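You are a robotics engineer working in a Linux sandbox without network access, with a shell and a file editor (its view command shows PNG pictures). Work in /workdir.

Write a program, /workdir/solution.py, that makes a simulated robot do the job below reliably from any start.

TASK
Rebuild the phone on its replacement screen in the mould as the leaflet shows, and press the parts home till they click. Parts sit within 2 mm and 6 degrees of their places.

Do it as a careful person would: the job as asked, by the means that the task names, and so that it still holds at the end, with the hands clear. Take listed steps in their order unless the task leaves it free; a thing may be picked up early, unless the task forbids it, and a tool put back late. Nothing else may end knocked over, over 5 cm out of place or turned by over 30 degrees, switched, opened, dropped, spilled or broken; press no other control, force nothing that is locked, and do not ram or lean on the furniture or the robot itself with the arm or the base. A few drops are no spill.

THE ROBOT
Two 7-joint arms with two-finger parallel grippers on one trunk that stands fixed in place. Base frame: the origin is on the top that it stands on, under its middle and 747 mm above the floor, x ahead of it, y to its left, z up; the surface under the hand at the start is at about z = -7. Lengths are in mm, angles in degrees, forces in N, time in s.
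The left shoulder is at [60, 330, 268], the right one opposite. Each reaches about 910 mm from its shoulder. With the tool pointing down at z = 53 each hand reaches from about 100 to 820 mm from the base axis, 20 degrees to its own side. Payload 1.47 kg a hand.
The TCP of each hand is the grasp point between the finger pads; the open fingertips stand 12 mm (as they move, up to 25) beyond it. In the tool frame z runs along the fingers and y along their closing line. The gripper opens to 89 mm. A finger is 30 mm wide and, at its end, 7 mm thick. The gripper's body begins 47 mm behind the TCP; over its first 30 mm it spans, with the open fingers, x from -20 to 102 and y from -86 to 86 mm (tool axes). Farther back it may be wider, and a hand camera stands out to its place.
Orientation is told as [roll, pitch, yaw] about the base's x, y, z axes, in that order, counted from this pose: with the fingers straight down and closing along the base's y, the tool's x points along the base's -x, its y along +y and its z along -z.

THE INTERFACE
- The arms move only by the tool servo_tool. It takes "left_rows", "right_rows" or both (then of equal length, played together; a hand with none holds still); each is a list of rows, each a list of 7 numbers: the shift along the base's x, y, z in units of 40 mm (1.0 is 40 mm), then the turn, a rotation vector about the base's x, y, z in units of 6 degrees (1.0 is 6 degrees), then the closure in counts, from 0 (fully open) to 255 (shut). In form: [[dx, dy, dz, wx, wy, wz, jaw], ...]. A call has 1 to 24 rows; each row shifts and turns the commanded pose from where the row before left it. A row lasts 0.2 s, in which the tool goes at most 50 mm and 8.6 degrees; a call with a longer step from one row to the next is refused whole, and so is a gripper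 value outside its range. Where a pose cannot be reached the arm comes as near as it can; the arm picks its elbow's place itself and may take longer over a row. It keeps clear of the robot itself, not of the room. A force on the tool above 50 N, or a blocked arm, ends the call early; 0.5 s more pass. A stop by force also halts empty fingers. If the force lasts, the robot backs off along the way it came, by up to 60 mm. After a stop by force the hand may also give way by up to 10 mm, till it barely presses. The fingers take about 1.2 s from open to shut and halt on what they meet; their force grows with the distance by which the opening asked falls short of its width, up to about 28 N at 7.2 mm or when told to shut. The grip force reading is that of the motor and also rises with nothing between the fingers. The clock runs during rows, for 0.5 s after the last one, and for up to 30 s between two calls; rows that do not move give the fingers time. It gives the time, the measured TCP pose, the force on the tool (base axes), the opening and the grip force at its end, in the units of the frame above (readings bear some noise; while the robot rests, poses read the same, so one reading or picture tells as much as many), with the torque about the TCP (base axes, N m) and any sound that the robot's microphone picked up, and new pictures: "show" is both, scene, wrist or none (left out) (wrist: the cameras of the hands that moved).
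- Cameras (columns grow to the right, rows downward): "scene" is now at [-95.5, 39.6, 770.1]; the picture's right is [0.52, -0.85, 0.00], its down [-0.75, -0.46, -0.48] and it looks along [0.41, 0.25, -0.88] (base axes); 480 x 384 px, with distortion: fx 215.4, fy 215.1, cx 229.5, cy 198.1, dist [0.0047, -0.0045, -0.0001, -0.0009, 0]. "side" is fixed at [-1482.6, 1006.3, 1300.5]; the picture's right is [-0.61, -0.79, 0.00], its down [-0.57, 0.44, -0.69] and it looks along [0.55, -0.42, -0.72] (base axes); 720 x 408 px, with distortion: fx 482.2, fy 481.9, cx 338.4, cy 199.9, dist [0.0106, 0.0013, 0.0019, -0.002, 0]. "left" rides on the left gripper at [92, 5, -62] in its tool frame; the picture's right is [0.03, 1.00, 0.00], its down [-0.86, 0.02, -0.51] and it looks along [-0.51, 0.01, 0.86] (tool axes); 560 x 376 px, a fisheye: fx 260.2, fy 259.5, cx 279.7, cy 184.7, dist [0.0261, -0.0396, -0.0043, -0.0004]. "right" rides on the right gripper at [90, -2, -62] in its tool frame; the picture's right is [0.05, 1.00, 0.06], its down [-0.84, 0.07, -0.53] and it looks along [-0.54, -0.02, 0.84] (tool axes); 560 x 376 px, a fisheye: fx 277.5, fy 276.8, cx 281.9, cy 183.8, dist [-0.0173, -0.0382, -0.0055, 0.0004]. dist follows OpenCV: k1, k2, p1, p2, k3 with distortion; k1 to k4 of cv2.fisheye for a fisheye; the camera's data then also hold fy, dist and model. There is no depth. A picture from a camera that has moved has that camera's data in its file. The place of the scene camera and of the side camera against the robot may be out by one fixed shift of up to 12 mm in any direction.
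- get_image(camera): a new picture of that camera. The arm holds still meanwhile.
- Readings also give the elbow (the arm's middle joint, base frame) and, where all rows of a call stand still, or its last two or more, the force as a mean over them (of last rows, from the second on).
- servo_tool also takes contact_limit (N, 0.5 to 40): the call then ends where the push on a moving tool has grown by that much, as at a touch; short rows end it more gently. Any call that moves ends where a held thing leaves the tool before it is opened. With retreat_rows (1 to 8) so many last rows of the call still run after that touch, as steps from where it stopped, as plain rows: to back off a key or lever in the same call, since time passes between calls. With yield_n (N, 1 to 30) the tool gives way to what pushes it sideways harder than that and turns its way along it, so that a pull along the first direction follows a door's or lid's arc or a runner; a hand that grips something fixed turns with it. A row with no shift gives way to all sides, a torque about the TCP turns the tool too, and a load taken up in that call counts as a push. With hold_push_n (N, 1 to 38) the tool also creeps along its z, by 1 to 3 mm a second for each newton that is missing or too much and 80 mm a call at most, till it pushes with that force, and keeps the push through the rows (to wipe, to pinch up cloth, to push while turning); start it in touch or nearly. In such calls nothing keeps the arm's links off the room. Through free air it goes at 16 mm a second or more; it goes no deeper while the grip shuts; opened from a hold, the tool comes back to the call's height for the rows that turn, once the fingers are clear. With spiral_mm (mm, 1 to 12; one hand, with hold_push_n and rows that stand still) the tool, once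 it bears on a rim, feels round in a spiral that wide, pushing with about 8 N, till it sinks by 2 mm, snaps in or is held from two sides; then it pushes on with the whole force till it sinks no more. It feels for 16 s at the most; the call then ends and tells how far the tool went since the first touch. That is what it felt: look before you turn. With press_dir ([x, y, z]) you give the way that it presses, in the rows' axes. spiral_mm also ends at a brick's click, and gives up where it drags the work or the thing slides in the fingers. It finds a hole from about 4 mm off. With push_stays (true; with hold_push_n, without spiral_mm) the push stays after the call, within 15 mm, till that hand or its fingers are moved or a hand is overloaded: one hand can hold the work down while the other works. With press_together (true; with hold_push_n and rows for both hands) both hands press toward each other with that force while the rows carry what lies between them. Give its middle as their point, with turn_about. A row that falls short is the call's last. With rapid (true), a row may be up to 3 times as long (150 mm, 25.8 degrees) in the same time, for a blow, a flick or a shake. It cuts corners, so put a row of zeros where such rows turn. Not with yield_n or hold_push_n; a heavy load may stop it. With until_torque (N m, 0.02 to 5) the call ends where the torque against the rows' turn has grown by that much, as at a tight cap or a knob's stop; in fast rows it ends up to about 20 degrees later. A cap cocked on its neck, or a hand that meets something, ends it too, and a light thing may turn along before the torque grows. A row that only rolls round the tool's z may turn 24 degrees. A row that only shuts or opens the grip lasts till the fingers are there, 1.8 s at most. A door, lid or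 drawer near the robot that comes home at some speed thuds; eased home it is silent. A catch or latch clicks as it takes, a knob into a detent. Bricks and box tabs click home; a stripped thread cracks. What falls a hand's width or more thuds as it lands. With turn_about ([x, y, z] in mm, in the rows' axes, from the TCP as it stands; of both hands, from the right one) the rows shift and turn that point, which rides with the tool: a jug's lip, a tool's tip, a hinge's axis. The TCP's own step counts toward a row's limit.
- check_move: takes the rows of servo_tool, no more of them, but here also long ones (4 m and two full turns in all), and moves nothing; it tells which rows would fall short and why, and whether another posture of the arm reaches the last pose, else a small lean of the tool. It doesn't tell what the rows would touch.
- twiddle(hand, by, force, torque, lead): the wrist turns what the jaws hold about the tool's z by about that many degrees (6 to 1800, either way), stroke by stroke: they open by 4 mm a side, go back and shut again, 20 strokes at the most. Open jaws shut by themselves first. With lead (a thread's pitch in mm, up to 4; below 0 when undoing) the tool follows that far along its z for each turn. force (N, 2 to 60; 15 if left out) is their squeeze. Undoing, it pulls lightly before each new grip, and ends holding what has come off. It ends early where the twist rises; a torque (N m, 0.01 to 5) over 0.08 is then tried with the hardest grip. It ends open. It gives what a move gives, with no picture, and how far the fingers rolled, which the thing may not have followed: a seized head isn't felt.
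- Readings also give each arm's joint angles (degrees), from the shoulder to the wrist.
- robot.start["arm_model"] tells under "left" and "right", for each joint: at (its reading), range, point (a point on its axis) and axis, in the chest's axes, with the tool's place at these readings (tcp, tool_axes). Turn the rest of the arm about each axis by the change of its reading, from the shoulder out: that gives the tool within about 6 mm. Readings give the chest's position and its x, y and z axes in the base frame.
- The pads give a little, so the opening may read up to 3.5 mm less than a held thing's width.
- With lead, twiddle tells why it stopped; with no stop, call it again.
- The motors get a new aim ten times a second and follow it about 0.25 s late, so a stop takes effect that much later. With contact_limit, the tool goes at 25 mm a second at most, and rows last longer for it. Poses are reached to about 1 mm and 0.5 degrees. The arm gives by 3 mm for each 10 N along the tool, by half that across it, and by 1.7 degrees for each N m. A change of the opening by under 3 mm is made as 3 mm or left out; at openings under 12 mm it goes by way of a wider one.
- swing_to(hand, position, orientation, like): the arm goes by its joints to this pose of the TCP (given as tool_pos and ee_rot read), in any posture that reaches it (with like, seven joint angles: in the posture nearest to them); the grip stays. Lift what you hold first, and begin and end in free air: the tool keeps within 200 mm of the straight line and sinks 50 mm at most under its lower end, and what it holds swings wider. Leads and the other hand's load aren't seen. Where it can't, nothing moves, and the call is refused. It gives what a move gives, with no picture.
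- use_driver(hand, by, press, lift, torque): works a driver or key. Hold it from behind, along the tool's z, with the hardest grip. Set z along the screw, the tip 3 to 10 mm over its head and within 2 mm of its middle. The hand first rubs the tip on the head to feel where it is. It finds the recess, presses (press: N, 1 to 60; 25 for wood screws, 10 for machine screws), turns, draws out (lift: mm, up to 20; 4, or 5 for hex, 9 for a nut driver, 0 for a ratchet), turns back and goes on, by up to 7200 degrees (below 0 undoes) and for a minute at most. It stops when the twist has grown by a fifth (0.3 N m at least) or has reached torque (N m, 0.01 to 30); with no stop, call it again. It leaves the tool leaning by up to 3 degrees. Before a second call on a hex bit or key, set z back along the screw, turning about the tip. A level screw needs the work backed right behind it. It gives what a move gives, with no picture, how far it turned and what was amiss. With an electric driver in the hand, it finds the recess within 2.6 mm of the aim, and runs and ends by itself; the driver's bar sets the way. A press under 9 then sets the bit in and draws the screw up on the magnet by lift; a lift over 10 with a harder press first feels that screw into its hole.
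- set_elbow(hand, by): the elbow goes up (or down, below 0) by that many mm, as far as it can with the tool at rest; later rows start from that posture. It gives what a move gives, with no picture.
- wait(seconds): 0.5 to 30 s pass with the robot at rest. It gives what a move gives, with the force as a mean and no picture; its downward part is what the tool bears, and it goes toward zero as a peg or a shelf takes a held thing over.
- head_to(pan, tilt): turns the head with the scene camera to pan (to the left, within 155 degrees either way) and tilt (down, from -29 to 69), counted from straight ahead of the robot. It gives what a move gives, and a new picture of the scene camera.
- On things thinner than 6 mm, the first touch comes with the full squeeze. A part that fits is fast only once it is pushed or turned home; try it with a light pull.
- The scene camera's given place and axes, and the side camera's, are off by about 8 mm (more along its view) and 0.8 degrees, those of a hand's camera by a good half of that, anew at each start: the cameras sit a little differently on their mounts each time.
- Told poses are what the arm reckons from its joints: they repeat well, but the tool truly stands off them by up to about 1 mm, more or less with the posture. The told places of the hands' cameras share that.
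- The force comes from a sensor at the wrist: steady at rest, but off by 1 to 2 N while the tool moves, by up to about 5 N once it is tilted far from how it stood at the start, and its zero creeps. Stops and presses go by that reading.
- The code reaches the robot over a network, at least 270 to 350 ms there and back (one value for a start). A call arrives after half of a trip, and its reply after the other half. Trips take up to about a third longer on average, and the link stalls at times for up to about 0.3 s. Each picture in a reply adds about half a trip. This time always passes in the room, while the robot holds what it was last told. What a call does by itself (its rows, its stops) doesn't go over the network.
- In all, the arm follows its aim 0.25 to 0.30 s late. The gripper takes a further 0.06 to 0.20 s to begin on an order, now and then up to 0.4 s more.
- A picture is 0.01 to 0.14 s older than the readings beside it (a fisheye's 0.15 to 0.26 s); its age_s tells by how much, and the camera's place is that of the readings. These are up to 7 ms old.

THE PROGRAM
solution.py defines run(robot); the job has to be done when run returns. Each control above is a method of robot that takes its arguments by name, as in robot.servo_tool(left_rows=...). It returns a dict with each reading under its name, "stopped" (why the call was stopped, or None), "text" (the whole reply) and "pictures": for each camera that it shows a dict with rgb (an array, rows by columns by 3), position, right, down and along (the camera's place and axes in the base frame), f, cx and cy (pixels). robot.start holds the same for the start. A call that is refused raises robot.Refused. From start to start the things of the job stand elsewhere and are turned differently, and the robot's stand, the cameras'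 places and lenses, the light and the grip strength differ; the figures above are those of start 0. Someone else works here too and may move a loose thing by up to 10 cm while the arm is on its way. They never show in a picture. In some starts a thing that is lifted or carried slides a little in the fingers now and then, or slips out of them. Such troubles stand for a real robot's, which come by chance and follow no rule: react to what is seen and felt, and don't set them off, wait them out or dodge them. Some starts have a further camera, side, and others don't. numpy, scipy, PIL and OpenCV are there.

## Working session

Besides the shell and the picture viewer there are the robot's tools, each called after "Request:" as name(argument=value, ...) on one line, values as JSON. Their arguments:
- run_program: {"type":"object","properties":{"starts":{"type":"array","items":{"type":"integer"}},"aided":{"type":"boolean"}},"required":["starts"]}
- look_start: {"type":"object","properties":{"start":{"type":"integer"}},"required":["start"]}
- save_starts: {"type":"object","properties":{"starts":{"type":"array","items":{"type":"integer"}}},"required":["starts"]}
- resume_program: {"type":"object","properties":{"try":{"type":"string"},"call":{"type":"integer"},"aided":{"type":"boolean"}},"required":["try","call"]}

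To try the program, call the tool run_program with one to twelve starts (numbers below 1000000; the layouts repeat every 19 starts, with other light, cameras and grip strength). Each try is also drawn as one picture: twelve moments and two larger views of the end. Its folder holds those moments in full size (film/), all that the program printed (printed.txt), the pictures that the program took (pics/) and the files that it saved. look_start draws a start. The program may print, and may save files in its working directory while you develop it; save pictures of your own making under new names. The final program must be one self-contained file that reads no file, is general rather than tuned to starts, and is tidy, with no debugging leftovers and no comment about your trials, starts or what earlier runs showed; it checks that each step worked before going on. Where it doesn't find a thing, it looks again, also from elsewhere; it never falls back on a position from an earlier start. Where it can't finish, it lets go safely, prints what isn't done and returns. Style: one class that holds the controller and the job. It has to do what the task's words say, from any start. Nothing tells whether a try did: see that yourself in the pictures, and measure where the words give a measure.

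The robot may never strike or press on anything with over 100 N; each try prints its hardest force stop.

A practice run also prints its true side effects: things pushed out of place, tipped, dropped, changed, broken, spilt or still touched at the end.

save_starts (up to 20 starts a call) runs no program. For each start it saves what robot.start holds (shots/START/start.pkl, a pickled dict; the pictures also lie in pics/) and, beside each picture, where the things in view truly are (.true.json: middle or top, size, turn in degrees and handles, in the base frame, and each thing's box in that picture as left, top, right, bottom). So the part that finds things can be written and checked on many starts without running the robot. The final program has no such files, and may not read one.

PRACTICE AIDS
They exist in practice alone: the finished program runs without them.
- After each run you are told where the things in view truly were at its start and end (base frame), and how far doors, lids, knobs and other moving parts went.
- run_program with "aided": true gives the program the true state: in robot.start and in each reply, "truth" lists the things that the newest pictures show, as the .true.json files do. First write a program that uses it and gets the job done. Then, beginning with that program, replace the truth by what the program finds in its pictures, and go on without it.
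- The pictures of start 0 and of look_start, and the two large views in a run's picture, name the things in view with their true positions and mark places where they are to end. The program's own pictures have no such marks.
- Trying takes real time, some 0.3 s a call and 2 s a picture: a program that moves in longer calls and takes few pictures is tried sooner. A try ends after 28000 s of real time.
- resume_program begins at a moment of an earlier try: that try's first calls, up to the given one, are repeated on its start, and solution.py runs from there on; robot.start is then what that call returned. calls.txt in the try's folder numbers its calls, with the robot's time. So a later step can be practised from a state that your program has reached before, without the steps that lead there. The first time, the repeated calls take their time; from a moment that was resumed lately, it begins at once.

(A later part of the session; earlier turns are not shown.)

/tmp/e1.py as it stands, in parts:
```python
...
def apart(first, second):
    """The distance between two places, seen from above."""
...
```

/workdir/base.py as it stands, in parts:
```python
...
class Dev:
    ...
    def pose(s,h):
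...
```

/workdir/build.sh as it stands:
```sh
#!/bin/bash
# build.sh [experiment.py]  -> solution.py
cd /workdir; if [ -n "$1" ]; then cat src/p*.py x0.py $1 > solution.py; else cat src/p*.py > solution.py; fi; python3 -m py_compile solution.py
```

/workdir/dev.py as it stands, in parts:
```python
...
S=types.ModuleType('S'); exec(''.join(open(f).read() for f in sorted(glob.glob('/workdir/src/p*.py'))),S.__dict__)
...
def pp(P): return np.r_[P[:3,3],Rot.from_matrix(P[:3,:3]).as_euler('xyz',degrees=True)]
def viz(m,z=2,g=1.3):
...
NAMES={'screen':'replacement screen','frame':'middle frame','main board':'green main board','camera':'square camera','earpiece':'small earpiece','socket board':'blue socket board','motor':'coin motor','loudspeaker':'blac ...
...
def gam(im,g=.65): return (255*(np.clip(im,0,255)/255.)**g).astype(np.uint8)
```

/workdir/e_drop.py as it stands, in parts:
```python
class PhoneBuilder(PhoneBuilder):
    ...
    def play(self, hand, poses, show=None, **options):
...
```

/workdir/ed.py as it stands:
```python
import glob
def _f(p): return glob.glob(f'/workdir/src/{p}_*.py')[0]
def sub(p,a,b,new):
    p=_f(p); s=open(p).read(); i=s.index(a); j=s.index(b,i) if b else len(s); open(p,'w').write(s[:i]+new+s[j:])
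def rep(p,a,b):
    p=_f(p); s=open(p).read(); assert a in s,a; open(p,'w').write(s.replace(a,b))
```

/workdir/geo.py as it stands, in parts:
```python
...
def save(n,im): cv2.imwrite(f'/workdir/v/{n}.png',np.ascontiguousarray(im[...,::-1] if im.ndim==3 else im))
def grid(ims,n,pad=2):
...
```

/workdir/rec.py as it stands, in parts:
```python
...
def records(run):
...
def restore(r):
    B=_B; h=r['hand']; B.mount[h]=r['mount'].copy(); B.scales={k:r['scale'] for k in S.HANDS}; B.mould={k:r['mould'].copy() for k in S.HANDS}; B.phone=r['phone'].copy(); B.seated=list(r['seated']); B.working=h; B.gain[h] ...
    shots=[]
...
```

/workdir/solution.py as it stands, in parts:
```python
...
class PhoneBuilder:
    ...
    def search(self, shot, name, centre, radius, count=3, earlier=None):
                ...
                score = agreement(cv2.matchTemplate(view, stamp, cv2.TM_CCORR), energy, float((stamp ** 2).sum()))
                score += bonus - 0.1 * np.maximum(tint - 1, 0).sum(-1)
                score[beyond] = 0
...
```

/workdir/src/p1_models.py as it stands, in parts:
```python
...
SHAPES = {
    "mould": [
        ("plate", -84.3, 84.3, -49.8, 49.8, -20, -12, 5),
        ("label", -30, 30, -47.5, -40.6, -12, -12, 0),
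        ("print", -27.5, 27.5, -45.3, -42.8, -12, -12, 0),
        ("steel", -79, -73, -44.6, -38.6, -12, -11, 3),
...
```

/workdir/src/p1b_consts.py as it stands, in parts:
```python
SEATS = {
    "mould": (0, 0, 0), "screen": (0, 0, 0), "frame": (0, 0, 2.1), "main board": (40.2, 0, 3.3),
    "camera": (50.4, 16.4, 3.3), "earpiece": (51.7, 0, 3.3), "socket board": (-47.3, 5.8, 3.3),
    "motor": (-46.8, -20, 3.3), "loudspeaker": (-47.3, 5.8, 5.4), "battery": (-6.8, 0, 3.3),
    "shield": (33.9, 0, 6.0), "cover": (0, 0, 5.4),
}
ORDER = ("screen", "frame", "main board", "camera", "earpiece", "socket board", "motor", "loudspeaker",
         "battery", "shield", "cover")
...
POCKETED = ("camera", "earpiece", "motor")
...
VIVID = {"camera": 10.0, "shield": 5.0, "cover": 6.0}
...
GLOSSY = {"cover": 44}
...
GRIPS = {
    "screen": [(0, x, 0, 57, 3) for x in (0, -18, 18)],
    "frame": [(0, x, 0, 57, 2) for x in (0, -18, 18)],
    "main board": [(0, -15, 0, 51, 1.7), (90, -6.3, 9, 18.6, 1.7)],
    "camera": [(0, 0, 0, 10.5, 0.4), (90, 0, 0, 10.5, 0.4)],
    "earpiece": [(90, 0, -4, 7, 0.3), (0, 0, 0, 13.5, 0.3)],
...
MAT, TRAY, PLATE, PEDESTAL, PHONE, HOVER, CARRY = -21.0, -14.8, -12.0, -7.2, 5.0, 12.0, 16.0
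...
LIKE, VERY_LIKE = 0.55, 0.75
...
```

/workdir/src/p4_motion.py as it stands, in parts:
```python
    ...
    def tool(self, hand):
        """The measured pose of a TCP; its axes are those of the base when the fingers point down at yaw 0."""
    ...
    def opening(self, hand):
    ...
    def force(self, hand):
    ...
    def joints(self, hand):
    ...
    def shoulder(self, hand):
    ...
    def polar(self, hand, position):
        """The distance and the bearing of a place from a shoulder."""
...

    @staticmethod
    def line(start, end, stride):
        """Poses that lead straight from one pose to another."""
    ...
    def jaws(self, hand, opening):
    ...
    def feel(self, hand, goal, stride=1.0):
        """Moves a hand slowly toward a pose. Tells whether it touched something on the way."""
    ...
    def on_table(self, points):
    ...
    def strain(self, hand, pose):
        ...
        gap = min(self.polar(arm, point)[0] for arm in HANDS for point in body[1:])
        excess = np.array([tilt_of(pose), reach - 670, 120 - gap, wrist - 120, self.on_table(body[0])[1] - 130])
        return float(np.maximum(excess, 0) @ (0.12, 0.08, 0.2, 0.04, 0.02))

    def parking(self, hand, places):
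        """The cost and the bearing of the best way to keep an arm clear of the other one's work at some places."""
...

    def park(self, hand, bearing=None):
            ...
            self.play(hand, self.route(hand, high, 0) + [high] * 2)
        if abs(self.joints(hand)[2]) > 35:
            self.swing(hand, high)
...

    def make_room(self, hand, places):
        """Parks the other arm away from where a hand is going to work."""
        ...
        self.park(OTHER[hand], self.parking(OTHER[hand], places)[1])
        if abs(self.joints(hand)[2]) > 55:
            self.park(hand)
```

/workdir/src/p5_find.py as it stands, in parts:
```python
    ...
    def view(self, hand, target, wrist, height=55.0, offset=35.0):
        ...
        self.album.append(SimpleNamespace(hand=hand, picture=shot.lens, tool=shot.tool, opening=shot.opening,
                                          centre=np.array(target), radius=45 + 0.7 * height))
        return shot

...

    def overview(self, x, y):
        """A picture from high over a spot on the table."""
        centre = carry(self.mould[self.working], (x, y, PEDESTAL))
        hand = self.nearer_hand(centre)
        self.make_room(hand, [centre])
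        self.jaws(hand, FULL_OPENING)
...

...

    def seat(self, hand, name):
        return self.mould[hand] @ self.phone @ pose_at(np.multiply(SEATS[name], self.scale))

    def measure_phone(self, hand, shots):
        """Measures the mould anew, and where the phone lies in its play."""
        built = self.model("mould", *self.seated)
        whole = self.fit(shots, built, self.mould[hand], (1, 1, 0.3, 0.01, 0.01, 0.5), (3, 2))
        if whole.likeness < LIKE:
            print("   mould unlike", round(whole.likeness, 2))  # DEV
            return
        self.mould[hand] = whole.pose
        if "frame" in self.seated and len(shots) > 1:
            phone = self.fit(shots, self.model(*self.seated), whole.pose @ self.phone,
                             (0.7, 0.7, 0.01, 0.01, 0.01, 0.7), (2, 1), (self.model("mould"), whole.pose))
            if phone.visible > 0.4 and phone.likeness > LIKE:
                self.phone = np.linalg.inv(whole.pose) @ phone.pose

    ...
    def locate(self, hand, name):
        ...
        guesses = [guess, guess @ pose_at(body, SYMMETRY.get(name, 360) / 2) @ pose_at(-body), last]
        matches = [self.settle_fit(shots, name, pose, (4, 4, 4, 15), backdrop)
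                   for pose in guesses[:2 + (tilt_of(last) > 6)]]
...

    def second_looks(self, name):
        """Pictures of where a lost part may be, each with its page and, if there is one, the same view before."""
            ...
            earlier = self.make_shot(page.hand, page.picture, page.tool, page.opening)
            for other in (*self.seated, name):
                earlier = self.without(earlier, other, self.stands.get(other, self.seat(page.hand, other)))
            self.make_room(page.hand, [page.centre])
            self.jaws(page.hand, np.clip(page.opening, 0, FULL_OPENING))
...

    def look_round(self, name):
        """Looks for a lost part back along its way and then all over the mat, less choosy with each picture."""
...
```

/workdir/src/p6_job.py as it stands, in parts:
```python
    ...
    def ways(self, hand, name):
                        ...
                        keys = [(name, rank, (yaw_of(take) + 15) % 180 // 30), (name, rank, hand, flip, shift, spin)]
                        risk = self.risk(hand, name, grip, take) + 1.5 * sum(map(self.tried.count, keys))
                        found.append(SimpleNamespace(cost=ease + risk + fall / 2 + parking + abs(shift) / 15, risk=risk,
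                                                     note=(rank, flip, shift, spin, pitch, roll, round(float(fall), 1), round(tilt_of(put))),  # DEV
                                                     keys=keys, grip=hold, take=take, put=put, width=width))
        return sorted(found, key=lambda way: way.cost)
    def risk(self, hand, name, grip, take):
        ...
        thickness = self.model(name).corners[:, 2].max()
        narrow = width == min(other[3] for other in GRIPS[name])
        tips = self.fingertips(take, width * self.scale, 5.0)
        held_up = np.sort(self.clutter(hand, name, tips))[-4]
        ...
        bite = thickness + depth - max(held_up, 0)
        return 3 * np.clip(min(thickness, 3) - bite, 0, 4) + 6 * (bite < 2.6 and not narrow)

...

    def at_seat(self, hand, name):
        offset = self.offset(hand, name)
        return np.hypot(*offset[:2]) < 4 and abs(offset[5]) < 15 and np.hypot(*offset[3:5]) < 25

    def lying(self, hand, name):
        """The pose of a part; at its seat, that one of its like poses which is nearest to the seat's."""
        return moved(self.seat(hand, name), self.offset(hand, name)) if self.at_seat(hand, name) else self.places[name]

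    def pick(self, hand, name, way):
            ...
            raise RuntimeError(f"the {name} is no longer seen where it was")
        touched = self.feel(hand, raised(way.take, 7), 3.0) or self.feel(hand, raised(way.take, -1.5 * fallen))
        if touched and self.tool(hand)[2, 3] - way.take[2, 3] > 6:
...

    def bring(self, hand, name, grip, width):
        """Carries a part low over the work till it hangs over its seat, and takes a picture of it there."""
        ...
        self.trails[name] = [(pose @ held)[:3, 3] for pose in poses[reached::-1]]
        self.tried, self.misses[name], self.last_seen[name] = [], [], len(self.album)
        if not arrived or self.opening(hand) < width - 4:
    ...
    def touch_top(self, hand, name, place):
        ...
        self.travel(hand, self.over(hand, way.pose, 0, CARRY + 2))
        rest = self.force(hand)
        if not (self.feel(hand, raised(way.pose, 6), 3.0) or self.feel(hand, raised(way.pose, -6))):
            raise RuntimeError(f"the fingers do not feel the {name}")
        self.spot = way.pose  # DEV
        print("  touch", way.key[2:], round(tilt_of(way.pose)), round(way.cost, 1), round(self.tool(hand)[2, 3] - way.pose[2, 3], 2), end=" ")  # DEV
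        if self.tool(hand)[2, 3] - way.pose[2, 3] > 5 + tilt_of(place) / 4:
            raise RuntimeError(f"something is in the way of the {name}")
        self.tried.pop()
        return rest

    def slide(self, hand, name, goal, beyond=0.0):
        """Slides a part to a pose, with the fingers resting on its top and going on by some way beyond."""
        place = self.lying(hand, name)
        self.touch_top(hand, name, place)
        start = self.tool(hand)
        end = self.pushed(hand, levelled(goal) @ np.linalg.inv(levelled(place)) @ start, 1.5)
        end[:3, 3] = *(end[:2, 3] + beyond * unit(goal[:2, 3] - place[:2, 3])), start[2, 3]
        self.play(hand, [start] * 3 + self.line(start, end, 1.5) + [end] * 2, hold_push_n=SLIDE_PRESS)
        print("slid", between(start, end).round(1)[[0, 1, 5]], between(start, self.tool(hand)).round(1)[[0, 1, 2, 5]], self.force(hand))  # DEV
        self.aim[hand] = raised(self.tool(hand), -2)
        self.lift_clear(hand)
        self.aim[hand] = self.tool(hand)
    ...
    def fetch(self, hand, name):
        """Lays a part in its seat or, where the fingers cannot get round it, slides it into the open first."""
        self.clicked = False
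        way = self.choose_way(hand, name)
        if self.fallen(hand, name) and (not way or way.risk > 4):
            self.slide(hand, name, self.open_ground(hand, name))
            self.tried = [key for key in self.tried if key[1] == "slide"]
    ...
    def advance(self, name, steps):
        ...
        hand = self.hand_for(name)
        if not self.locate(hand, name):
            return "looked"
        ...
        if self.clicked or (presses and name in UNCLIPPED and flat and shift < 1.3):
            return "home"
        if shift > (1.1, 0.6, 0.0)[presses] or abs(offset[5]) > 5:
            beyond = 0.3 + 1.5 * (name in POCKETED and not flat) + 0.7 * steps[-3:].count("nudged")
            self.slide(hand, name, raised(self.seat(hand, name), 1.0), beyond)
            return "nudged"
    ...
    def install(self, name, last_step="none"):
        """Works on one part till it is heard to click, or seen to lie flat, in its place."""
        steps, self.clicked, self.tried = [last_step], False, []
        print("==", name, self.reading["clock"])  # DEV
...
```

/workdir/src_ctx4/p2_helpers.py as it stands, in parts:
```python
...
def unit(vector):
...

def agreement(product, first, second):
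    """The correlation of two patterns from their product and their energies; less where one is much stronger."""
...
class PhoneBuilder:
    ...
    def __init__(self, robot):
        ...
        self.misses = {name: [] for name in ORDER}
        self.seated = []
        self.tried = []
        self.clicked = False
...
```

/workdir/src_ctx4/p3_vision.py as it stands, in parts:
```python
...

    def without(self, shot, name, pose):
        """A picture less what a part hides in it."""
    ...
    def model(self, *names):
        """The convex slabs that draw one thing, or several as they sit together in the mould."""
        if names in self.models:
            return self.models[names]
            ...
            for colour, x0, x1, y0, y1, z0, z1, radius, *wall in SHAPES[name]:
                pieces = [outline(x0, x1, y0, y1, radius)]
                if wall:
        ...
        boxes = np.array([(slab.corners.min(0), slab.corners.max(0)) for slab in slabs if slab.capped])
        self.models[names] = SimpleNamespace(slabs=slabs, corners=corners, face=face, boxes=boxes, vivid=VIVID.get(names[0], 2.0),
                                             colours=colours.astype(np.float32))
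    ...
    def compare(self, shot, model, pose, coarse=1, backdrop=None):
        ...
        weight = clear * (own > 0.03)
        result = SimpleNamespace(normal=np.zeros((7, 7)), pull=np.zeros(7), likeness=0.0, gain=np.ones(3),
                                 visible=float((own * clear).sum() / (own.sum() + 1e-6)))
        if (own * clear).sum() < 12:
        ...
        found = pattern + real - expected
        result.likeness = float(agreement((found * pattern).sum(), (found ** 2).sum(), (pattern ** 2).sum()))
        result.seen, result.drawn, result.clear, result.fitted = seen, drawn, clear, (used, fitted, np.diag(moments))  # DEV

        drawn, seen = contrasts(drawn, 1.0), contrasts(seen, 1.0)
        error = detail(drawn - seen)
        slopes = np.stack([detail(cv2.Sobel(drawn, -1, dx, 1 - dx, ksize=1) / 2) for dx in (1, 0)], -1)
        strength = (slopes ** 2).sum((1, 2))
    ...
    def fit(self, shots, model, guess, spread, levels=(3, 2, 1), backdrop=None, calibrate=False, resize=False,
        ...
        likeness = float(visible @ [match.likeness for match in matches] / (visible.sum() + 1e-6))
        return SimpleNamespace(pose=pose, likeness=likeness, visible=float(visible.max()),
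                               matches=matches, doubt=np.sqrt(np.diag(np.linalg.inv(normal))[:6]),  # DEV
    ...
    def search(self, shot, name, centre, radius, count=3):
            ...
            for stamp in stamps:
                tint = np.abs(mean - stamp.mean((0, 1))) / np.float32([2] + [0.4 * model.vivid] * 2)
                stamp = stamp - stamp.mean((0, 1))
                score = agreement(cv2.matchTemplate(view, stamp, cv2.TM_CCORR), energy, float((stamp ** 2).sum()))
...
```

View /workdir/v/a.png

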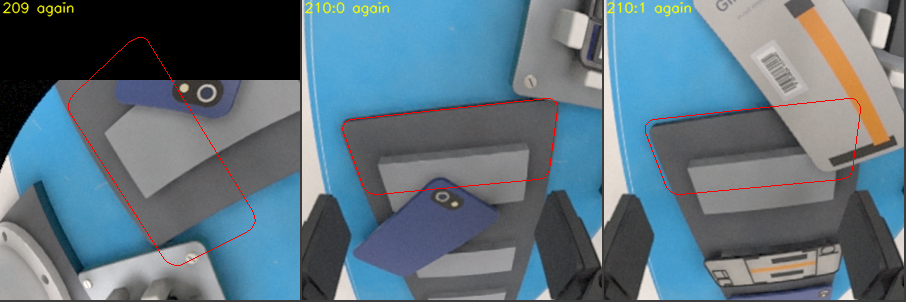

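```bash
cd /workdir && cp -r src src_ctx6a && cat > /tmp/e3.py <<'EOF'
import sys; sys.path.insert(0,'/workdir')
from ed import *
rep('p2','''        self.seated = []
''','''        self.upturned = {name: False for name in ORDER}
        self.seated = []
        self.attempts = 0
''')
rep('p2','def agreement(','''def off_colour(first, second, vivid):
    """What it counts against a match that two mean tones differ."""
    return 0.1 * np.maximum(np.abs(first - second) / np.float32([2, 0.4 * vivid, 0.4 * vivid]) - 1, 0).sum(-1)


def agreement(''')
sub('p3','        if names in self.models:','                pieces = [outline','''        key = (names, self.upturned.get(names[0]))
        if key in self.models:
            return self.models[key]
        slabs, paints = [], []
        for name in names:
            shift, shapes = SEATS[name] if len(names) > 1 else (0, 0, 0), SHAPES[name]
            if self.upturned.get(name):
                top = shapes[-1][6]
                shapes = [(*plan, top - z1, top - z0, radius) for *plan, z0, z1, radius in shapes if z1 > z0]
            for colour, x0, x1, y0, y1, z0, z1, radius, *wall in shapes:
''')
sub('p3','        self.models[names] = Simple','    @staticmethod\n    def paint','''        self.models[key] = SimpleNamespace(slabs=slabs, corners=corners, face=face, boxes=boxes,
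                                           colours=colours.astype(np.float32), vivid=VIVID.get(names[0], 2.0),
                                           glare=GLOSSY.get(names[0], 999), finest=1 + (names[0] in GLOSSY))
        return self.models[key]

''')
rep('p3','''(pattern ** 2).sum()))
''','''(pattern ** 2).sum()))
        means = [np.average(tones(image, model.vivid), (0, 1), own ** 2 * clear)
                 for image in (seen, shares @ nominal + room)]
        result.likeness -= float(off_colour(*means, model.vivid))
        result.tint = (means[0] - means[1]) / (1, model.vivid, model.vivid)  # DEV
''')
sub('p3','                tint = np.abs(mean','                stamp = stamp -','''                penalty = off_colour(mean, stamp.mean((0, 1)), model.vivid)
''')
rep('p3','score += bonus - 0.1 * np.maximum(tint - 1, 0).sum(-1)','score += bonus - penalty')
sub('p3','    def without(','    @staticmethod\n    def tip_length','''    def without(self, shot, name, pose, margin=1.5):
        """A picture less what a part hides in it."""
        rest = SimpleNamespace(**{**vars(shot), "clear": shot.clear.copy()})
        corners = self.model(name).corners * self.scale
        self.blank(rest.clear, shot, pose, corners.min(0) - margin, corners.max(0) + margin)
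        return rest

''')
sub('p4','        excess = np.array([tilt_of(pose)','    def parking','''        inward = np.degrees(pose[:2, 2] @ unit(self.shoulder(hand) - pose[:2, 3]))
        straight_wrist = inward - np.interp(reach, (350, 700), (9, 32))
        excess = np.array([tilt_of(pose), straight_wrist, reach - 670, 120 - gap, wrist - 120,
                           self.on_table(body[0])[1] - 130])
        return float(np.maximum(excess, 0) @ (0.12, 0.5, 0.08, 0.2, 0.04, 0.02))

    def twist(self, hand):
        """How far the upper arm or the forearm is rolled away from the posture with the elbow up."""
        return np.abs(self.joints(hand)[[2, 4]] * (1, 0.6)).max()

''')
rep('p4','if abs(self.joints(hand)[2]) > 35:','if self.twist(hand) > 35:')
rep('p4','if abs(self.joints(hand)[2]) > 55:','if self.twist(hand) > 55:')
rep('p5','radius=45 + 0.7 * height))','radius=45 + 0.7 * height, handled=[]))')
rep('p5','''    def overview(self, x, y):
        """A picture from high over a spot on the table."""
        centre = carry(self.mould[self.working], (x, y, PEDESTAL))
        hand = self.nearer_hand(centre)
''','''    def overview(self, x, y, hand=None):
        """A picture from high over a spot on the table."""
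        centre = carry(self.mould[self.working], (x, y, PEDESTAL))
        hand = hand or self.nearer_hand(centre)
''')
sub('p5','    def seat(','    def measure_phone','''    def seat(self, hand, name):
        """Where a part is let go: in the phone or, if it is upside down, over the plate's edge, which tips it over."""
        if not self.upturned[name]:
            return self.mould[hand] @ self.phone @ pose_at(np.multiply(SEATS[name], self.scale))
        y = (SHAPES["mould"][0][4] + OVERHANG * self.model(name).corners[:, 1].max()) * self.scale
        front, back = (self.mould[hand] @ pose_at((0, side * y, PLATE + TUMBLE)) for side in (-1, 1))
        return front if min(self.polar(arm, front[:3, 3])[0] for arm in HANDS) > 220 else back

    def either_way_up(self, name):
        """Sets a part's model on each of the faces in turn that the part may have landed on."""
        for upturned in (True, False) if name in POCKETED else (False,):
            self.upturned[name] = upturned
            yield upturned

''')
sub('p5','        matches = [self.settle_fit(shots, name, pose, (4, 4, 4, 15), backdrop)','    def second_looks','''        matches = [(self.settle_fit(shots, name, pose, (4, 4, 4, 15), backdrop), upturned)
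                   for upturned in self.either_way_up(name) for pose in guesses[:2 + (tilt_of(last) > 6)]]
        if max(match.likeness - 0.15 * upturned for match, upturned in matches) < VERY_LIKE:
            matches += [(match, upturned) for upturned in self.either_way_up(name)
                        for match in self.pick_out(shots, name, guess, backdrop)]
        best, upturned = matches[np.argmax([match.likeness * match.visible - apart(match.pose[:3, 3], middle) / 300
                                            - 0.05 * upturned for match, upturned in matches])]
        print(" locate", name, hand, "UP" * upturned, [str(round(m.likeness, 2)) + "u" * u for m, u in matches].__str__().replace("'", ""), "off guess", between(guess, best.pose).round(1), "z", round(best.pose[2, 3] - self.mould[hand][2, 3], 2))  # DEV
        self.record("locate", name, shots, guess=guess, pose=best.pose, likeness=best.likeness, upturned=upturned)  # DEV
        if best.likeness * best.visible < LIKE:
            self.misses[name].append(middle)
            return False
        self.places[name], self.upturned[name] = best.pose, upturned
        for page in self.album:
            page.handled.append((name, best.pose))
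        return apart(best.pose[:3, 3], middle) < 25

''')
sub('p5','            for other in (*self.seated, name):','            self.make_room(page.hand','''            for other, pose in page.handled:
                earlier = self.without(earlier, other, pose, 2.5)
''')
sub('p5','    def look_round',None,'''    def sightings(self, name, shot, page, earlier):
        """Where a picture seems to show a lost part: a score, a pose and whether it is upside down, for each place."""
        mould = self.mould[page.hand][:3, 3]
        for upturned in self.either_way_up(name):
            peaks = self.search(shot, name, np.r_[page.centre[:2], mould[2] + TRAY], page.radius, 4, earlier)
            if apart(page.centre, mould) < page.radius + 40:
                peaks += self.search(shot, name, mould + (0, 0, PHONE), 70, 2, earlier)
            for peak in peaks:
                match = self.settle_fit([shot], name, peak.pose, (4, 4, 4, 12), self.backdrop(page.hand, peak.pose))
                doubts = upturned + 2 * sum(apart(miss, match.pose[:3, 3]) < 20 for miss in self.misses[name])
                yield match.likeness * np.sqrt(match.visible) + peak.bonus - 0.1 * doubts, match.pose, upturned

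    def look_round(self, name):
        """Looks for a lost part back along its way and then all over the mat, less choosy with each picture."""
        best = (0.3, None, False)
        for count, (shot, page, earlier) in enumerate(self.second_looks(name)):
            best = max([best, *self.sightings(name, shot, page, earlier)], key=lambda sighting: sighting[0])
            self.record("again", name, [shot] + [earlier] * bool(earlier), centre=page.centre, radius=page.radius, pose=best[1], handled=list(page.handled))  # DEV
            if best[0] > 0.97 - 0.02 * count:
                break
        if best[1] is None:
            raise LookupError(f"the {name} was not found")
        print("   sighting", count, round(best[0], 2), best[1][:3, 3].round(), "UP" * best[2])  # DEV
        self.places[name], self.upturned[name] = best[1:]
''')
rep('p1b','''
HANDS =''','''# A small part tips over when it falls this far with its middle this share of its half width beyond an edge.
TUMBLE, OVERHANG = 10.0, 0.55

HANDS =''')
rep('p6','''                        risk = self.risk(hand, name, grip, take) + 1.5 * sum(map(self.tried.count, keys))
                        found.append(SimpleNamespace(cost=ease + risk + fall / 2 + parking + abs(shift) / 15, risk=risk,
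''','''                        risk = self.risk(hand, name, grip, take)
                        cost = ease + risk + fall / 2 + abs(shift) / 15 + 1.5 * sum(map(self.tried.count, keys))
                        found.append(SimpleNamespace(cost=cost + parking, risk=risk,
''')
rep('p6','''        narrow = width == min(other[3] for other in GRIPS[name])
''','')
rep('p6','+ 6 * (bite < 2.6 and not narrow)','+ width / 25 * (bite < 2.6) + 4 * (bite < 0.6)')
sub('p6','    def at_seat(','    def lying','''    def at_seat(self, hand, name):
        """Tells whether a part lies so near its seat that it can be slid home."""
        offset, slack = self.offset(hand, name), 4 if name in POCKETED else 7
        return (not self.upturned[name] and np.hypot(*offset[:2]) < slack
                and max(abs(offset[5]), np.hypot(*offset[3:5])) < 25)

''')
sub('p6','        touched = self.feel(hand, raised(way.take, 7)','    def bring','''        rest = self.force(hand)
        touched = self.feel(hand, raised(way.take, 7), 3.0) or self.feel(hand, raised(way.take, -1.5 * fallen))
        if touched and self.tool(hand)[2, 3] - way.take[2, 3] > 6:
            raise RuntimeError(f"something is in the way of the {name}")
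        if touched and way.width < 30:
            self.play(hand, [self.pushed(hand, self.tool(hand), 1.0)] * 2)
        # Fingers that shut at full speed ride up over a thin edge.
        for gap in (way.width + 1.3, way.width - 2.0) if way.width > 15 else (0,):
            self.jaws(hand, gap)
        slip = between(way.take, self.tool(hand))
        print("grip", touched, slip.round(2)[:3], round(way.width, 1), self.opening(hand), self.force(hand), end=" ")  # DEV
        lifted = raised(self.tool(hand), 6)
        if self.play(hand, self.line(self.aim[hand], lifted, 3.0) + [lifted] * 2):
            self.jaws(hand, 0)
        print("lifted", self.opening(hand), (self.force(hand) - rest).round(1))  # DEV
        if self.jaw[hand] < 255 or abs(self.opening(hand) - way.width) > 2.5:
            self.let_go(hand)
            raise RuntimeError(f"the fingers missed the {name}")
        return moved(way.grip, slip * (1, 0, 1, 0, 1, 0))

''')
rep('p6','self.tried, self.misses[name], self.last_seen[name] = [], [], len(self.album)','self.tried, self.attempts, self.misses[name], self.last_seen[name] = [], 0, [], len(self.album)')
sub('p6','''        self.clicked = False
        way = self.choose_way''','''            self.slide(hand, name, self.open_g''','''        self.clicked, self.attempts = False, self.attempts + 1
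        if self.attempts % 6 == 0:
            self.misses[name].append(self.places.pop(name)[:3, 3])
            return "looked"
        way = self.choose_way(hand, name)
        if self.fallen(hand, name) and (not way or way.risk > 8 or self.attempts % 6 == 3):
''')
sub('p6','''        if not self.locate(hand, name):''','''        offset = self.offset(hand, name)
        print("  offset"''','''        if steps == ["none"]:
            self.overview(*self.on_table(self.places[name][:3, 3])[:2] * 0.55, hand)
        if not self.locate(hand, name):
            return "looked"
        if not self.at_seat(hand, name):
            return self.fetch(hand, name)
''')
rep('p6','''            return "home"
        if shift >''','''            return "home"
        if set(steps[-7:]) <= {"nudged", "pressed", "failed"}:
            return self.fetch(hand, name)
        if shift >''')
rep('p6','steps, self.clicked, self.tried = [last_step], False, []','steps, self.clicked, self.tried, self.attempts = [last_step], False, [], 0')
EOF
python3 /tmp/e3.py && ./build.sh && sed -i 's/B.working=h;/B.working=h; B.upturned={n:bool(r.get("upturned")) and n==r["name"] for n in S.ORDER};/' rec.py && cat > u29.py <<'EOF'
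from rec import *
A={}
for run in sys.argv[1:]:
    R=records(run); seen={}
    for i,r in enumerate(R):
        if r['tag'] not in('locate','held','pre'): continue
        t=[t for t in r['truth'] if t['name']==NAMES[r['name']]]
        ok=bool(t) and S.apart(t[0]['centre'],r['pose'][:3,3])<4 and t[0]['tilt']<60
        if not ok and r['likeness']<.5: continue
        k=(r['name'],ok,r['tag']=='held'); seen[k]=seen.get(k,0)+1
        if seen[k]>5: continue
        B,shots=restore(r)
        for s in shots:
            if r['tag']=='held': s.dimmest=.3
            m=B.compare(s,B.model(r['name']),r['pose'],1,B.backdrop(r['hand'],r['pose']))
            if hasattr(m,'tint'): A.setdefault(k,[]).append(m.tint)
for k in sorted(A): a=np.array(A[k]); print(*k,len(a),'med',np.median(a,0).round(1),'min',a.min(0).round(1),'max',a.max(0).round(1))
EOF
python3 u29.py 036_start0 036_start2 036_start3 036_start9 036_start13 036_start18 038_start21 038_start28 038_start32 038_start37 | grep -v "True True" | sed -E 's/  +/ /g; s/\[ /[/g; s/ \]/]/g; s/ False [0-9]+ med/ /'
```

```text
battery False  [-0.5 -0.1 0.2] min [-0.8 -0.1 0.2] max [-0. -0.1 0.2]
battery True  [0.1 0. 0.] min [-0.1 -0.1 -0.1] max [0.8 0.1 0.1]
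camera False  [2.3 0. -0.1] min [0.1 -0. -0.3] max [4.3 0.3 0.2]
camera True  [0. 0. 0.] min [-0.2 -0.1 -0.4] max [1. 0.2 0.2]
cover False  [-0.2 0.3 -1.3] min [-0.2 0.3 -1.3] max [-0.1 0.3 -1.2]
cover True  [-0. 0. -0.1] min [-0.3 -0.5 -0.5] max [0.1 0.3 0.5]
earpiece False  [-0.1 -1.1 0.8] min [-0.9 -1.6 0.7] max [0.5 -1. 1.1]
earpiece True  [0.4 0.1 0.1] min [-0.6 -0.8 -0.4] max [1.8 0.4 0.4]
frame True  [0.1 0. -0.] min [-0.4 -0. -0.1] max [0.4 0.1 0.2]
loudspeaker False  [1.8 -0. -0.] min [0.9 -0.2 -0.] max [2.3 -0. 0.2]
loudspeaker True  [0.5 0. -0.] min [-0.1 -0. -0.1] max [2. 0.1 0.]
main board True  [0.1 -0. -0.] min [-0.5 -0.3 -0.3] max [1.6 0.6 0.2]
motor False  [-0.5 -0.6 1.9] min [-1.5 -0.6 1.5] max [0.1 -0.5 2.1]
motor True  [0.1 -0. -0.] min [-0.5 -0.3 -0.9] max [1.6 0.3 0.7]
screen True  [0.1 0. 0.1] min [-0.2 -0.1 -0.2] max [0.5 0.1 0.4]
shield False  [0. -0.1 0.1] min [-1.5 -0.2 -0.2] max [0.4 0.1 0.6]
shield True  [0.1 0.1 -0.1] min [-0.2 -0.1 -0.2] max [0.5 0.1 0.1]
socket board True  [0. -0.1 -0.2] min [-0.3 -0.5 -1.6] max [1.9 0.4 0.4]
```

```bash
cd /workdir && cat > /tmp/e4.py <<'EOF'
import sys; sys.path.insert(0,'/workdir')
from ed import *
rep('p3','result.likeness -= float(off_colour(*means, model.vivid))','result.off_colour = float(off_colour(*means, model.vivid))')
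rep('p3','''gain=np.ones(3),
                                 visible=''','''gain=np.ones(3),
                                 off_colour=1.0, visible=''')
rep('p3','''        return SimpleNamespace(pose=pose, likeness=likeness, visible=float(visible.max()),''','''        credit = likeness * np.sqrt(visible.max()) - min(match.off_colour for match in matches)
        return SimpleNamespace(pose=pose, likeness=likeness, visible=float(visible.max()), credit=credit,''')
rep('p5','match.likeness - 0.15 * upturned','match.credit - 0.15 * upturned')
rep('p5','''match.likeness * match.visible - apart(match.pose[:3, 3], middle) / 300
                                            - 0.05 * upturned for''','''match.credit - apart(match.pose[:3, 3], middle) / 300 - 0.05 * upturned
                                            for''')
rep('p5','str(round(m.likeness, 2)) + "u"','str(round(m.credit, 2)) + "u"')
rep('p5','if best.likeness * best.visible < LIKE','if best.credit < LIKE')
rep('p5','match.likeness * np.sqrt(match.visible) + peak','match.credit + peak')
EOF
python3 /tmp/e4.py && ./build.sh && cat > u30.py <<'EOF'
# replays locate on recorded close views
from rec import *
for a in sys.argv[1:]:
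    run,i,n=a.split('#'); R=records(run); r=R[int(i)]; B,shots=restore(r); t=[t for t in r['truth'] if t['name']==NAMES[n]][0]
    if n in B.seated: B.seated.remove(n)
    B.make_room=B.record=lambda *a,**k:None; B.two_views=lambda *a:shots
    B.places={n:S.pose_at([t['centre'][0]+1,t['centre'][1]-1,t['foot_top_z'][0]],t['yaw'])}
    t0=time.time(); B.locate(r['hand'],n); print('      tilt',t['tilt'],round(time.time()-t0,1))
EOF
python3 u30.py 038_start21#37#earpiece 038_start21#40#earpiece 038_start21#33#earpiece 038_start28#34#camera 038_start28#352#earpiece 038_start28#434#motor 038_start32#57#camera 038_start32#199#earpiece 038_start32#79#earpiece 038_start21#28#camera 038_start21#31#camera 2>&1 | sed -E 's/  +/ /g; s/0\./\./g; s/, /,/g' | paste - - | cut -c1-220
```

```text
 locate earpiece left UP [.93u,-.19u,.34,-.56] off guess [ .1 1.6 -.6 . -. .6] z -21.72	 tilt 180 .5
 locate earpiece left UP [.84u,.11u,.19,-.09,.83u,.63u,.84u,.65u,.14,.19,.18,.2] off guess [-1.1 -1. -.9 -. . .5] z 3.15	 tilt 180 4.4
 locate earpiece right [.33u,.27u,.93,.89] off guess [-.2 .6 .8 . -. -2.6] z -4.89	 tilt 0 .2
 locate camera left UP [.81u,.2u,.28,.06,.82u,.33u,.81u,-.02u,.29,.19,-.09,.29] off guess [-.2 1.9 -.3 -. -. .5] z -2.8	 tilt 180 2.0
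 locate earpiece left [.27u,-.09u,-.13,-.3,.16u,.02u,.28u,.44] off guess [ -.9 -1.5 .5 -. . -111.4] z -15.15	 tilt 125 1.6
 locate motor left UP [.51u,.51u,-.14,-.14,.44u,.43u,.29u,-.14,-.17] off guess [-.9 .6 -3.7 -. -. 2.9] z -19.02	 tilt 180 1.4
 locate camera right UP [.24u,.06u,.09,.05,.14u,.06u,-.15u,-.04u] off guess [-1. -.8 -.5 -.8 -.7 -.7] z -16.57	 tilt 180 1.8
 locate earpiece left UP [.47u,.28u,-.04,-.06,-.05u,.27u,.8u,.74u,.03,.03] off guess [ 1.4 13.9 -1.9 -1.9 7.7 -22.5] z .77	 tilt 159 4.1
 locate earpiece left [.14u,-.19u,.88,-.08] off guess [ 1.5 .7 .1 . . -.7] z 3.81	 tilt 0 1.3
 locate camera right UP [-1.0u,-1.0u,-1.0,-1.0,.29u,.34u,-.08] off guess [-22.6 -19.4 -15.2 -. -. 139.2] z -2.91	 tilt 0 .2
Traceback (most recent call last):	 File "/workdir/u3.py",line 8,in <module>
 File "<string>",line 1073,in locate	 File "<string>",line 1048,in pick_out
ValueError: not enough values to unpack (expected 2,got 1)	
```

```bash
cd /workdir && cat > u31.py <<'EOF'
from rec import *
ims=[]
for a in sys.argv[1:]:
    run,i,n=a.split('#'); R=records(run); r=R[int(i)]; B,shots=restore(r); t=[t for t in r['truth'] if t['name']==NAMES[n]][0]
    B.upturned[n]=True; P=S.pose_at([t['centre'][0],t['centre'][1],t['foot_top_z'][0]],t['yaw'])
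    m=B.fit(shots,B.model(n),P,(1,1,.5,.01,.01,3),(2,1)); print(a,S.between(P,m.pose).round(1),[(round(x.likeness,2),round(x.visible,2),round(x.off_colour,2),x.gain) for x in m.matches],[np.linalg.norm(B.eye(s)[:3,3]-P[:3,3]).round() for s in shots])
    ims+=[cv2.resize(viz(x,4),(450,150)) for x in m.matches if hasattr(x,'seen')]
save('a',grid(ims,2))
EOF
python3 u31.py 038_start28#434#motor 038_start32#57#camera
```

```text
038_start28#434#motor [-0.5 -0.2 -0.2 -0.   0.   0.1] [(0.94, 1.0, 0.0, array([1.14, 1.12, 1.09], dtype=float32)), (0.04, 1.0, 0.0, array([0.32, 0.34, 0.37], dtype=float32))] [np.float64(129.0), np.float64(131.0)]
038_start32#57#camera [-0.7  0.6 -0.  -0.  -0.  -0.2] [(0.29, 1.0, 0.0, array([1.01, 1.01, 0.98], dtype=float32)), (0.14, 1.0, 0.0, array([1.09, 1.12, 1.13], dtype=float32))] [np.float64(120.0), np.float64(121.0)]
```

View /workdir/v/a.png

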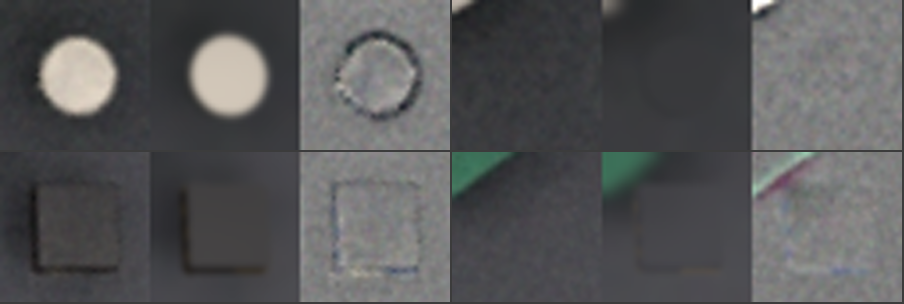

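```bash
cd /workdir && cat > u32.py <<'EOF'
from rec import *
ims=[]
for a in sys.argv[1:]:
    run,i,n=a.split('#'); R=records(run); r=R[int(i)]; B,shots=restore(r); t=[t for t in r['truth'] if t['name']==NAMES[n]][0]
    for s,x in zip(shots,r['shots']):
        q=B.project(s,np.array(t['centre'])).round().astype(int); im=gam(s.rgb).copy(); cv2.circle(im,tuple(q),18,(255,0,0),1); ims.append(cv2.resize(im,None,fx=.75,fy=.75,interpolation=cv2.INTER_AREA))
        print(r['tag'],r['hand'],pp(s.tool).round(),s.lens['age_s'],[os.path.basename(f) for f in x['files']])
save('a',grid(ims,2))
EOF
python3 u32.py 038_start28#434#motor 038_start32#57#camera
```

```text
again left [ 270. -248.   63.    0.   -0.   25.] 0.218 ['1405_left.png']
again left [ 270. -248.   64.   -0.    0.   25.] 0.221 ['1250_left.png']
again right [322. -42.  61.   0.  -0. -47.] 0.231 ['364_right.png']
again right [322. -42.  61.  -0.   0. -47.] 0.205 ['203_right.png']
```

View /workdir/v/a.png

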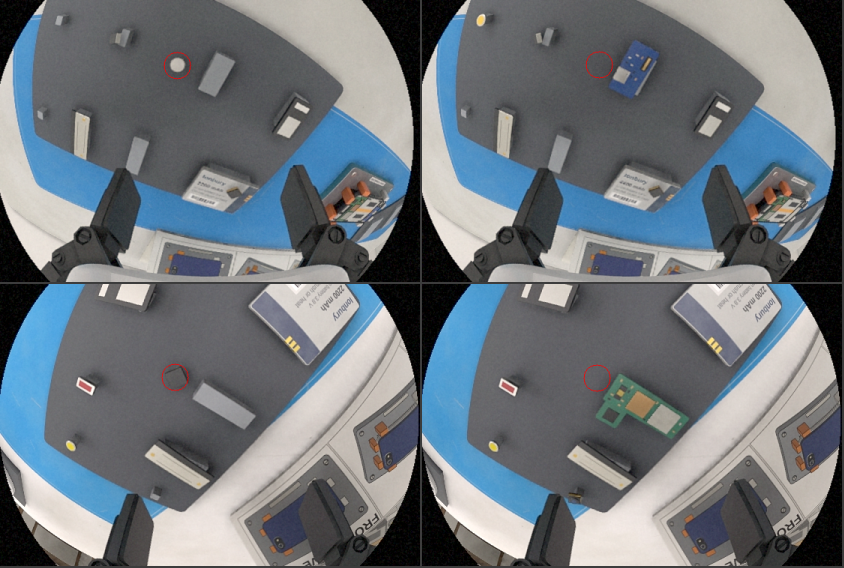

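```bash
cd /workdir && python3 - <<'EOF'
from ed import *
rep('p3','''        self.models[key] = SimpleNamespace(slabs=slabs, corners=corners, face=face, boxes=boxes,
                                           colours=colours.astype(np.float32), vivid=VIVID.get(names[0], 2.0),
                                           glare=GLOSSY.get(names[0], 999), finest=1 + (names[0] in GLOSSY))''','''        self.models[key] = SimpleNamespace(slabs=slabs, corners=corners, face=face, colours=colours.astype(np.float32),
                                           boxes=boxes, vivid=2.0 if key[1] else VIVID.get(names[0], 2.0),
                                           glare=GLOSSY.get(names[0], 999), finest=1 + (names[0] in GLOSSY))''')
EOF
cat > u33.py <<'EOF'
# replays sightings on 'again' records whose page covers the true place
from rec import *
for run in sys.argv[2:]:
    R=records(run); cnt={}
    for i,r in enumerate(R):
        n=r['name']
        if r['tag']!='again' or len(r['shots'])<2 or (sys.argv[1]!='all' and n not in sys.argv[1]): continue
        t=[t for t in r['truth'] if t['name']==NAMES[n]]
        if not t or S.apart(t[0]['centre'],r['centre'])>r['radius']-3: continue
        t=t[0]; k=(n,round(r['radius']),*np.round(r['centre'][:2]),r['hand'])
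        if k in cnt or sum(x[0]==n for x in cnt)>2: continue
        cnt[k]=1; B,(s,e)=restore(r)
        for o,P in r.get('handled',[(x['name'],x['pose']) for x in R[:i] if x['tag']=='locate' and x['likeness']>.75]): e=B.without(e,o,P,2.5)
        page=types.SimpleNamespace(hand=r['hand'],centre=r['centre'],radius=r['radius'])
        t0=time.time(); A=list(B.sightings(n,s,page,e))
        f=lambda ok:max([(round(float(a[0]),2),'u'*a[2]) for a in A if (S.apart(a[1][:3,3],t['centre'])<12)==ok],default=None)
        print(run[4:],i,n,'r%d'%r['radius'],'tilt',t['tilt'],'true',f(True),'false',f(False),'%.0fs'%(time.time()-t0))
EOF
(OMP_NUM_THREADS=1 python3 u33.py all 038_start28 038_start21 > o1.txt 2>&1 & OMP_NUM_THREADS=1 python3 u33.py all 038_start32 > o2.txt 2>&1; wait); cat o1.txt o2.txt | tr -d "'(),"
```

```text
start28 8 screen r164 tilt 16 true 1.13  false 0.25  3s
start28 27 camera r164 tilt 180 true 1.13 u false 0.6  2s
start28 278 earpiece r83 tilt 125 true 0.22  false 0.27  1s
start28 303 earpiece r164 tilt 125 true 0.96 u false 1.01 u 2s
start28 402 motor r83 tilt 180 true 1.16 u false 0.38 u 0s
start28 417 motor r164 tilt 180 true 1.19 u false 0.95 u 1s
start28 440 motor r164 tilt 180 true 1.18 u false 1.03 u 1s
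start28 462 loudspeaker r83 tilt 21 true 1.17  false 0.85  5s
start28 470 battery r164 tilt 12 true 0.96  false 0.49  4s
start28 471 battery r164 tilt 12 true 0.88  false 0.64  4s
start28 582 cover r164 tilt 9 true 1.02  false 0.59  1s
start21 9 screen r115 tilt 11 true None false 0.34  4s
start21 10 screen r164 tilt 11 true 1.19  false 0.5  2s
start21 23 main board r83 tilt 5 true 0.92  false 0.26  3s
start21 36 earpiece r164 tilt 180 true 0.51  false 0.59  4s
start21 41 earpiece r83 tilt 180 true None false 0.43  2s
start21 43 earpiece r83 tilt 180 true None false 0.56  2s
start21 202 socket board r83 tilt 0 true 1.16  false 0.51  2s
start21 225 socket board r164 tilt 0 true 0.92  false 0.26  7s
start21 256 motor r164 tilt 20 true 0.75  false 0.83  1s
start21 264 loudspeaker r83 tilt 36 true 1.24  false 0.68  3s
start21 267 loudspeaker r83 tilt 7 true 0.87  false 0.52  5s
start21 288 battery r83 tilt 3 true 1.15  false 0.56  2s
start32 9 screen r115 tilt 22 true None false 1.12  4s
start32 13 screen r164 tilt 22 true 1.23  false 0.64  3s
start32 21 frame r83 tilt 0 true 0.95  false 0.19  3s
start32 35 camera r164 tilt 180 true None false 1.09 u 2s
start32 38 camera r83 tilt 180 true 0.49 u false 0.52 u 1s
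start32 91 motor r83 tilt 0 true 1.19  false 0.64 u 1s
start32 100 loudspeaker r83 tilt 0 true 0.86  false 0.69  4s
start32 119 shield r83 tilt 0 true 1.21  false 0.49  2s
start32 218 cover r83 tilt 0 true None false 0.59  2s
start32 220 cover r83 tilt 0 true None false 0.42  2s
```

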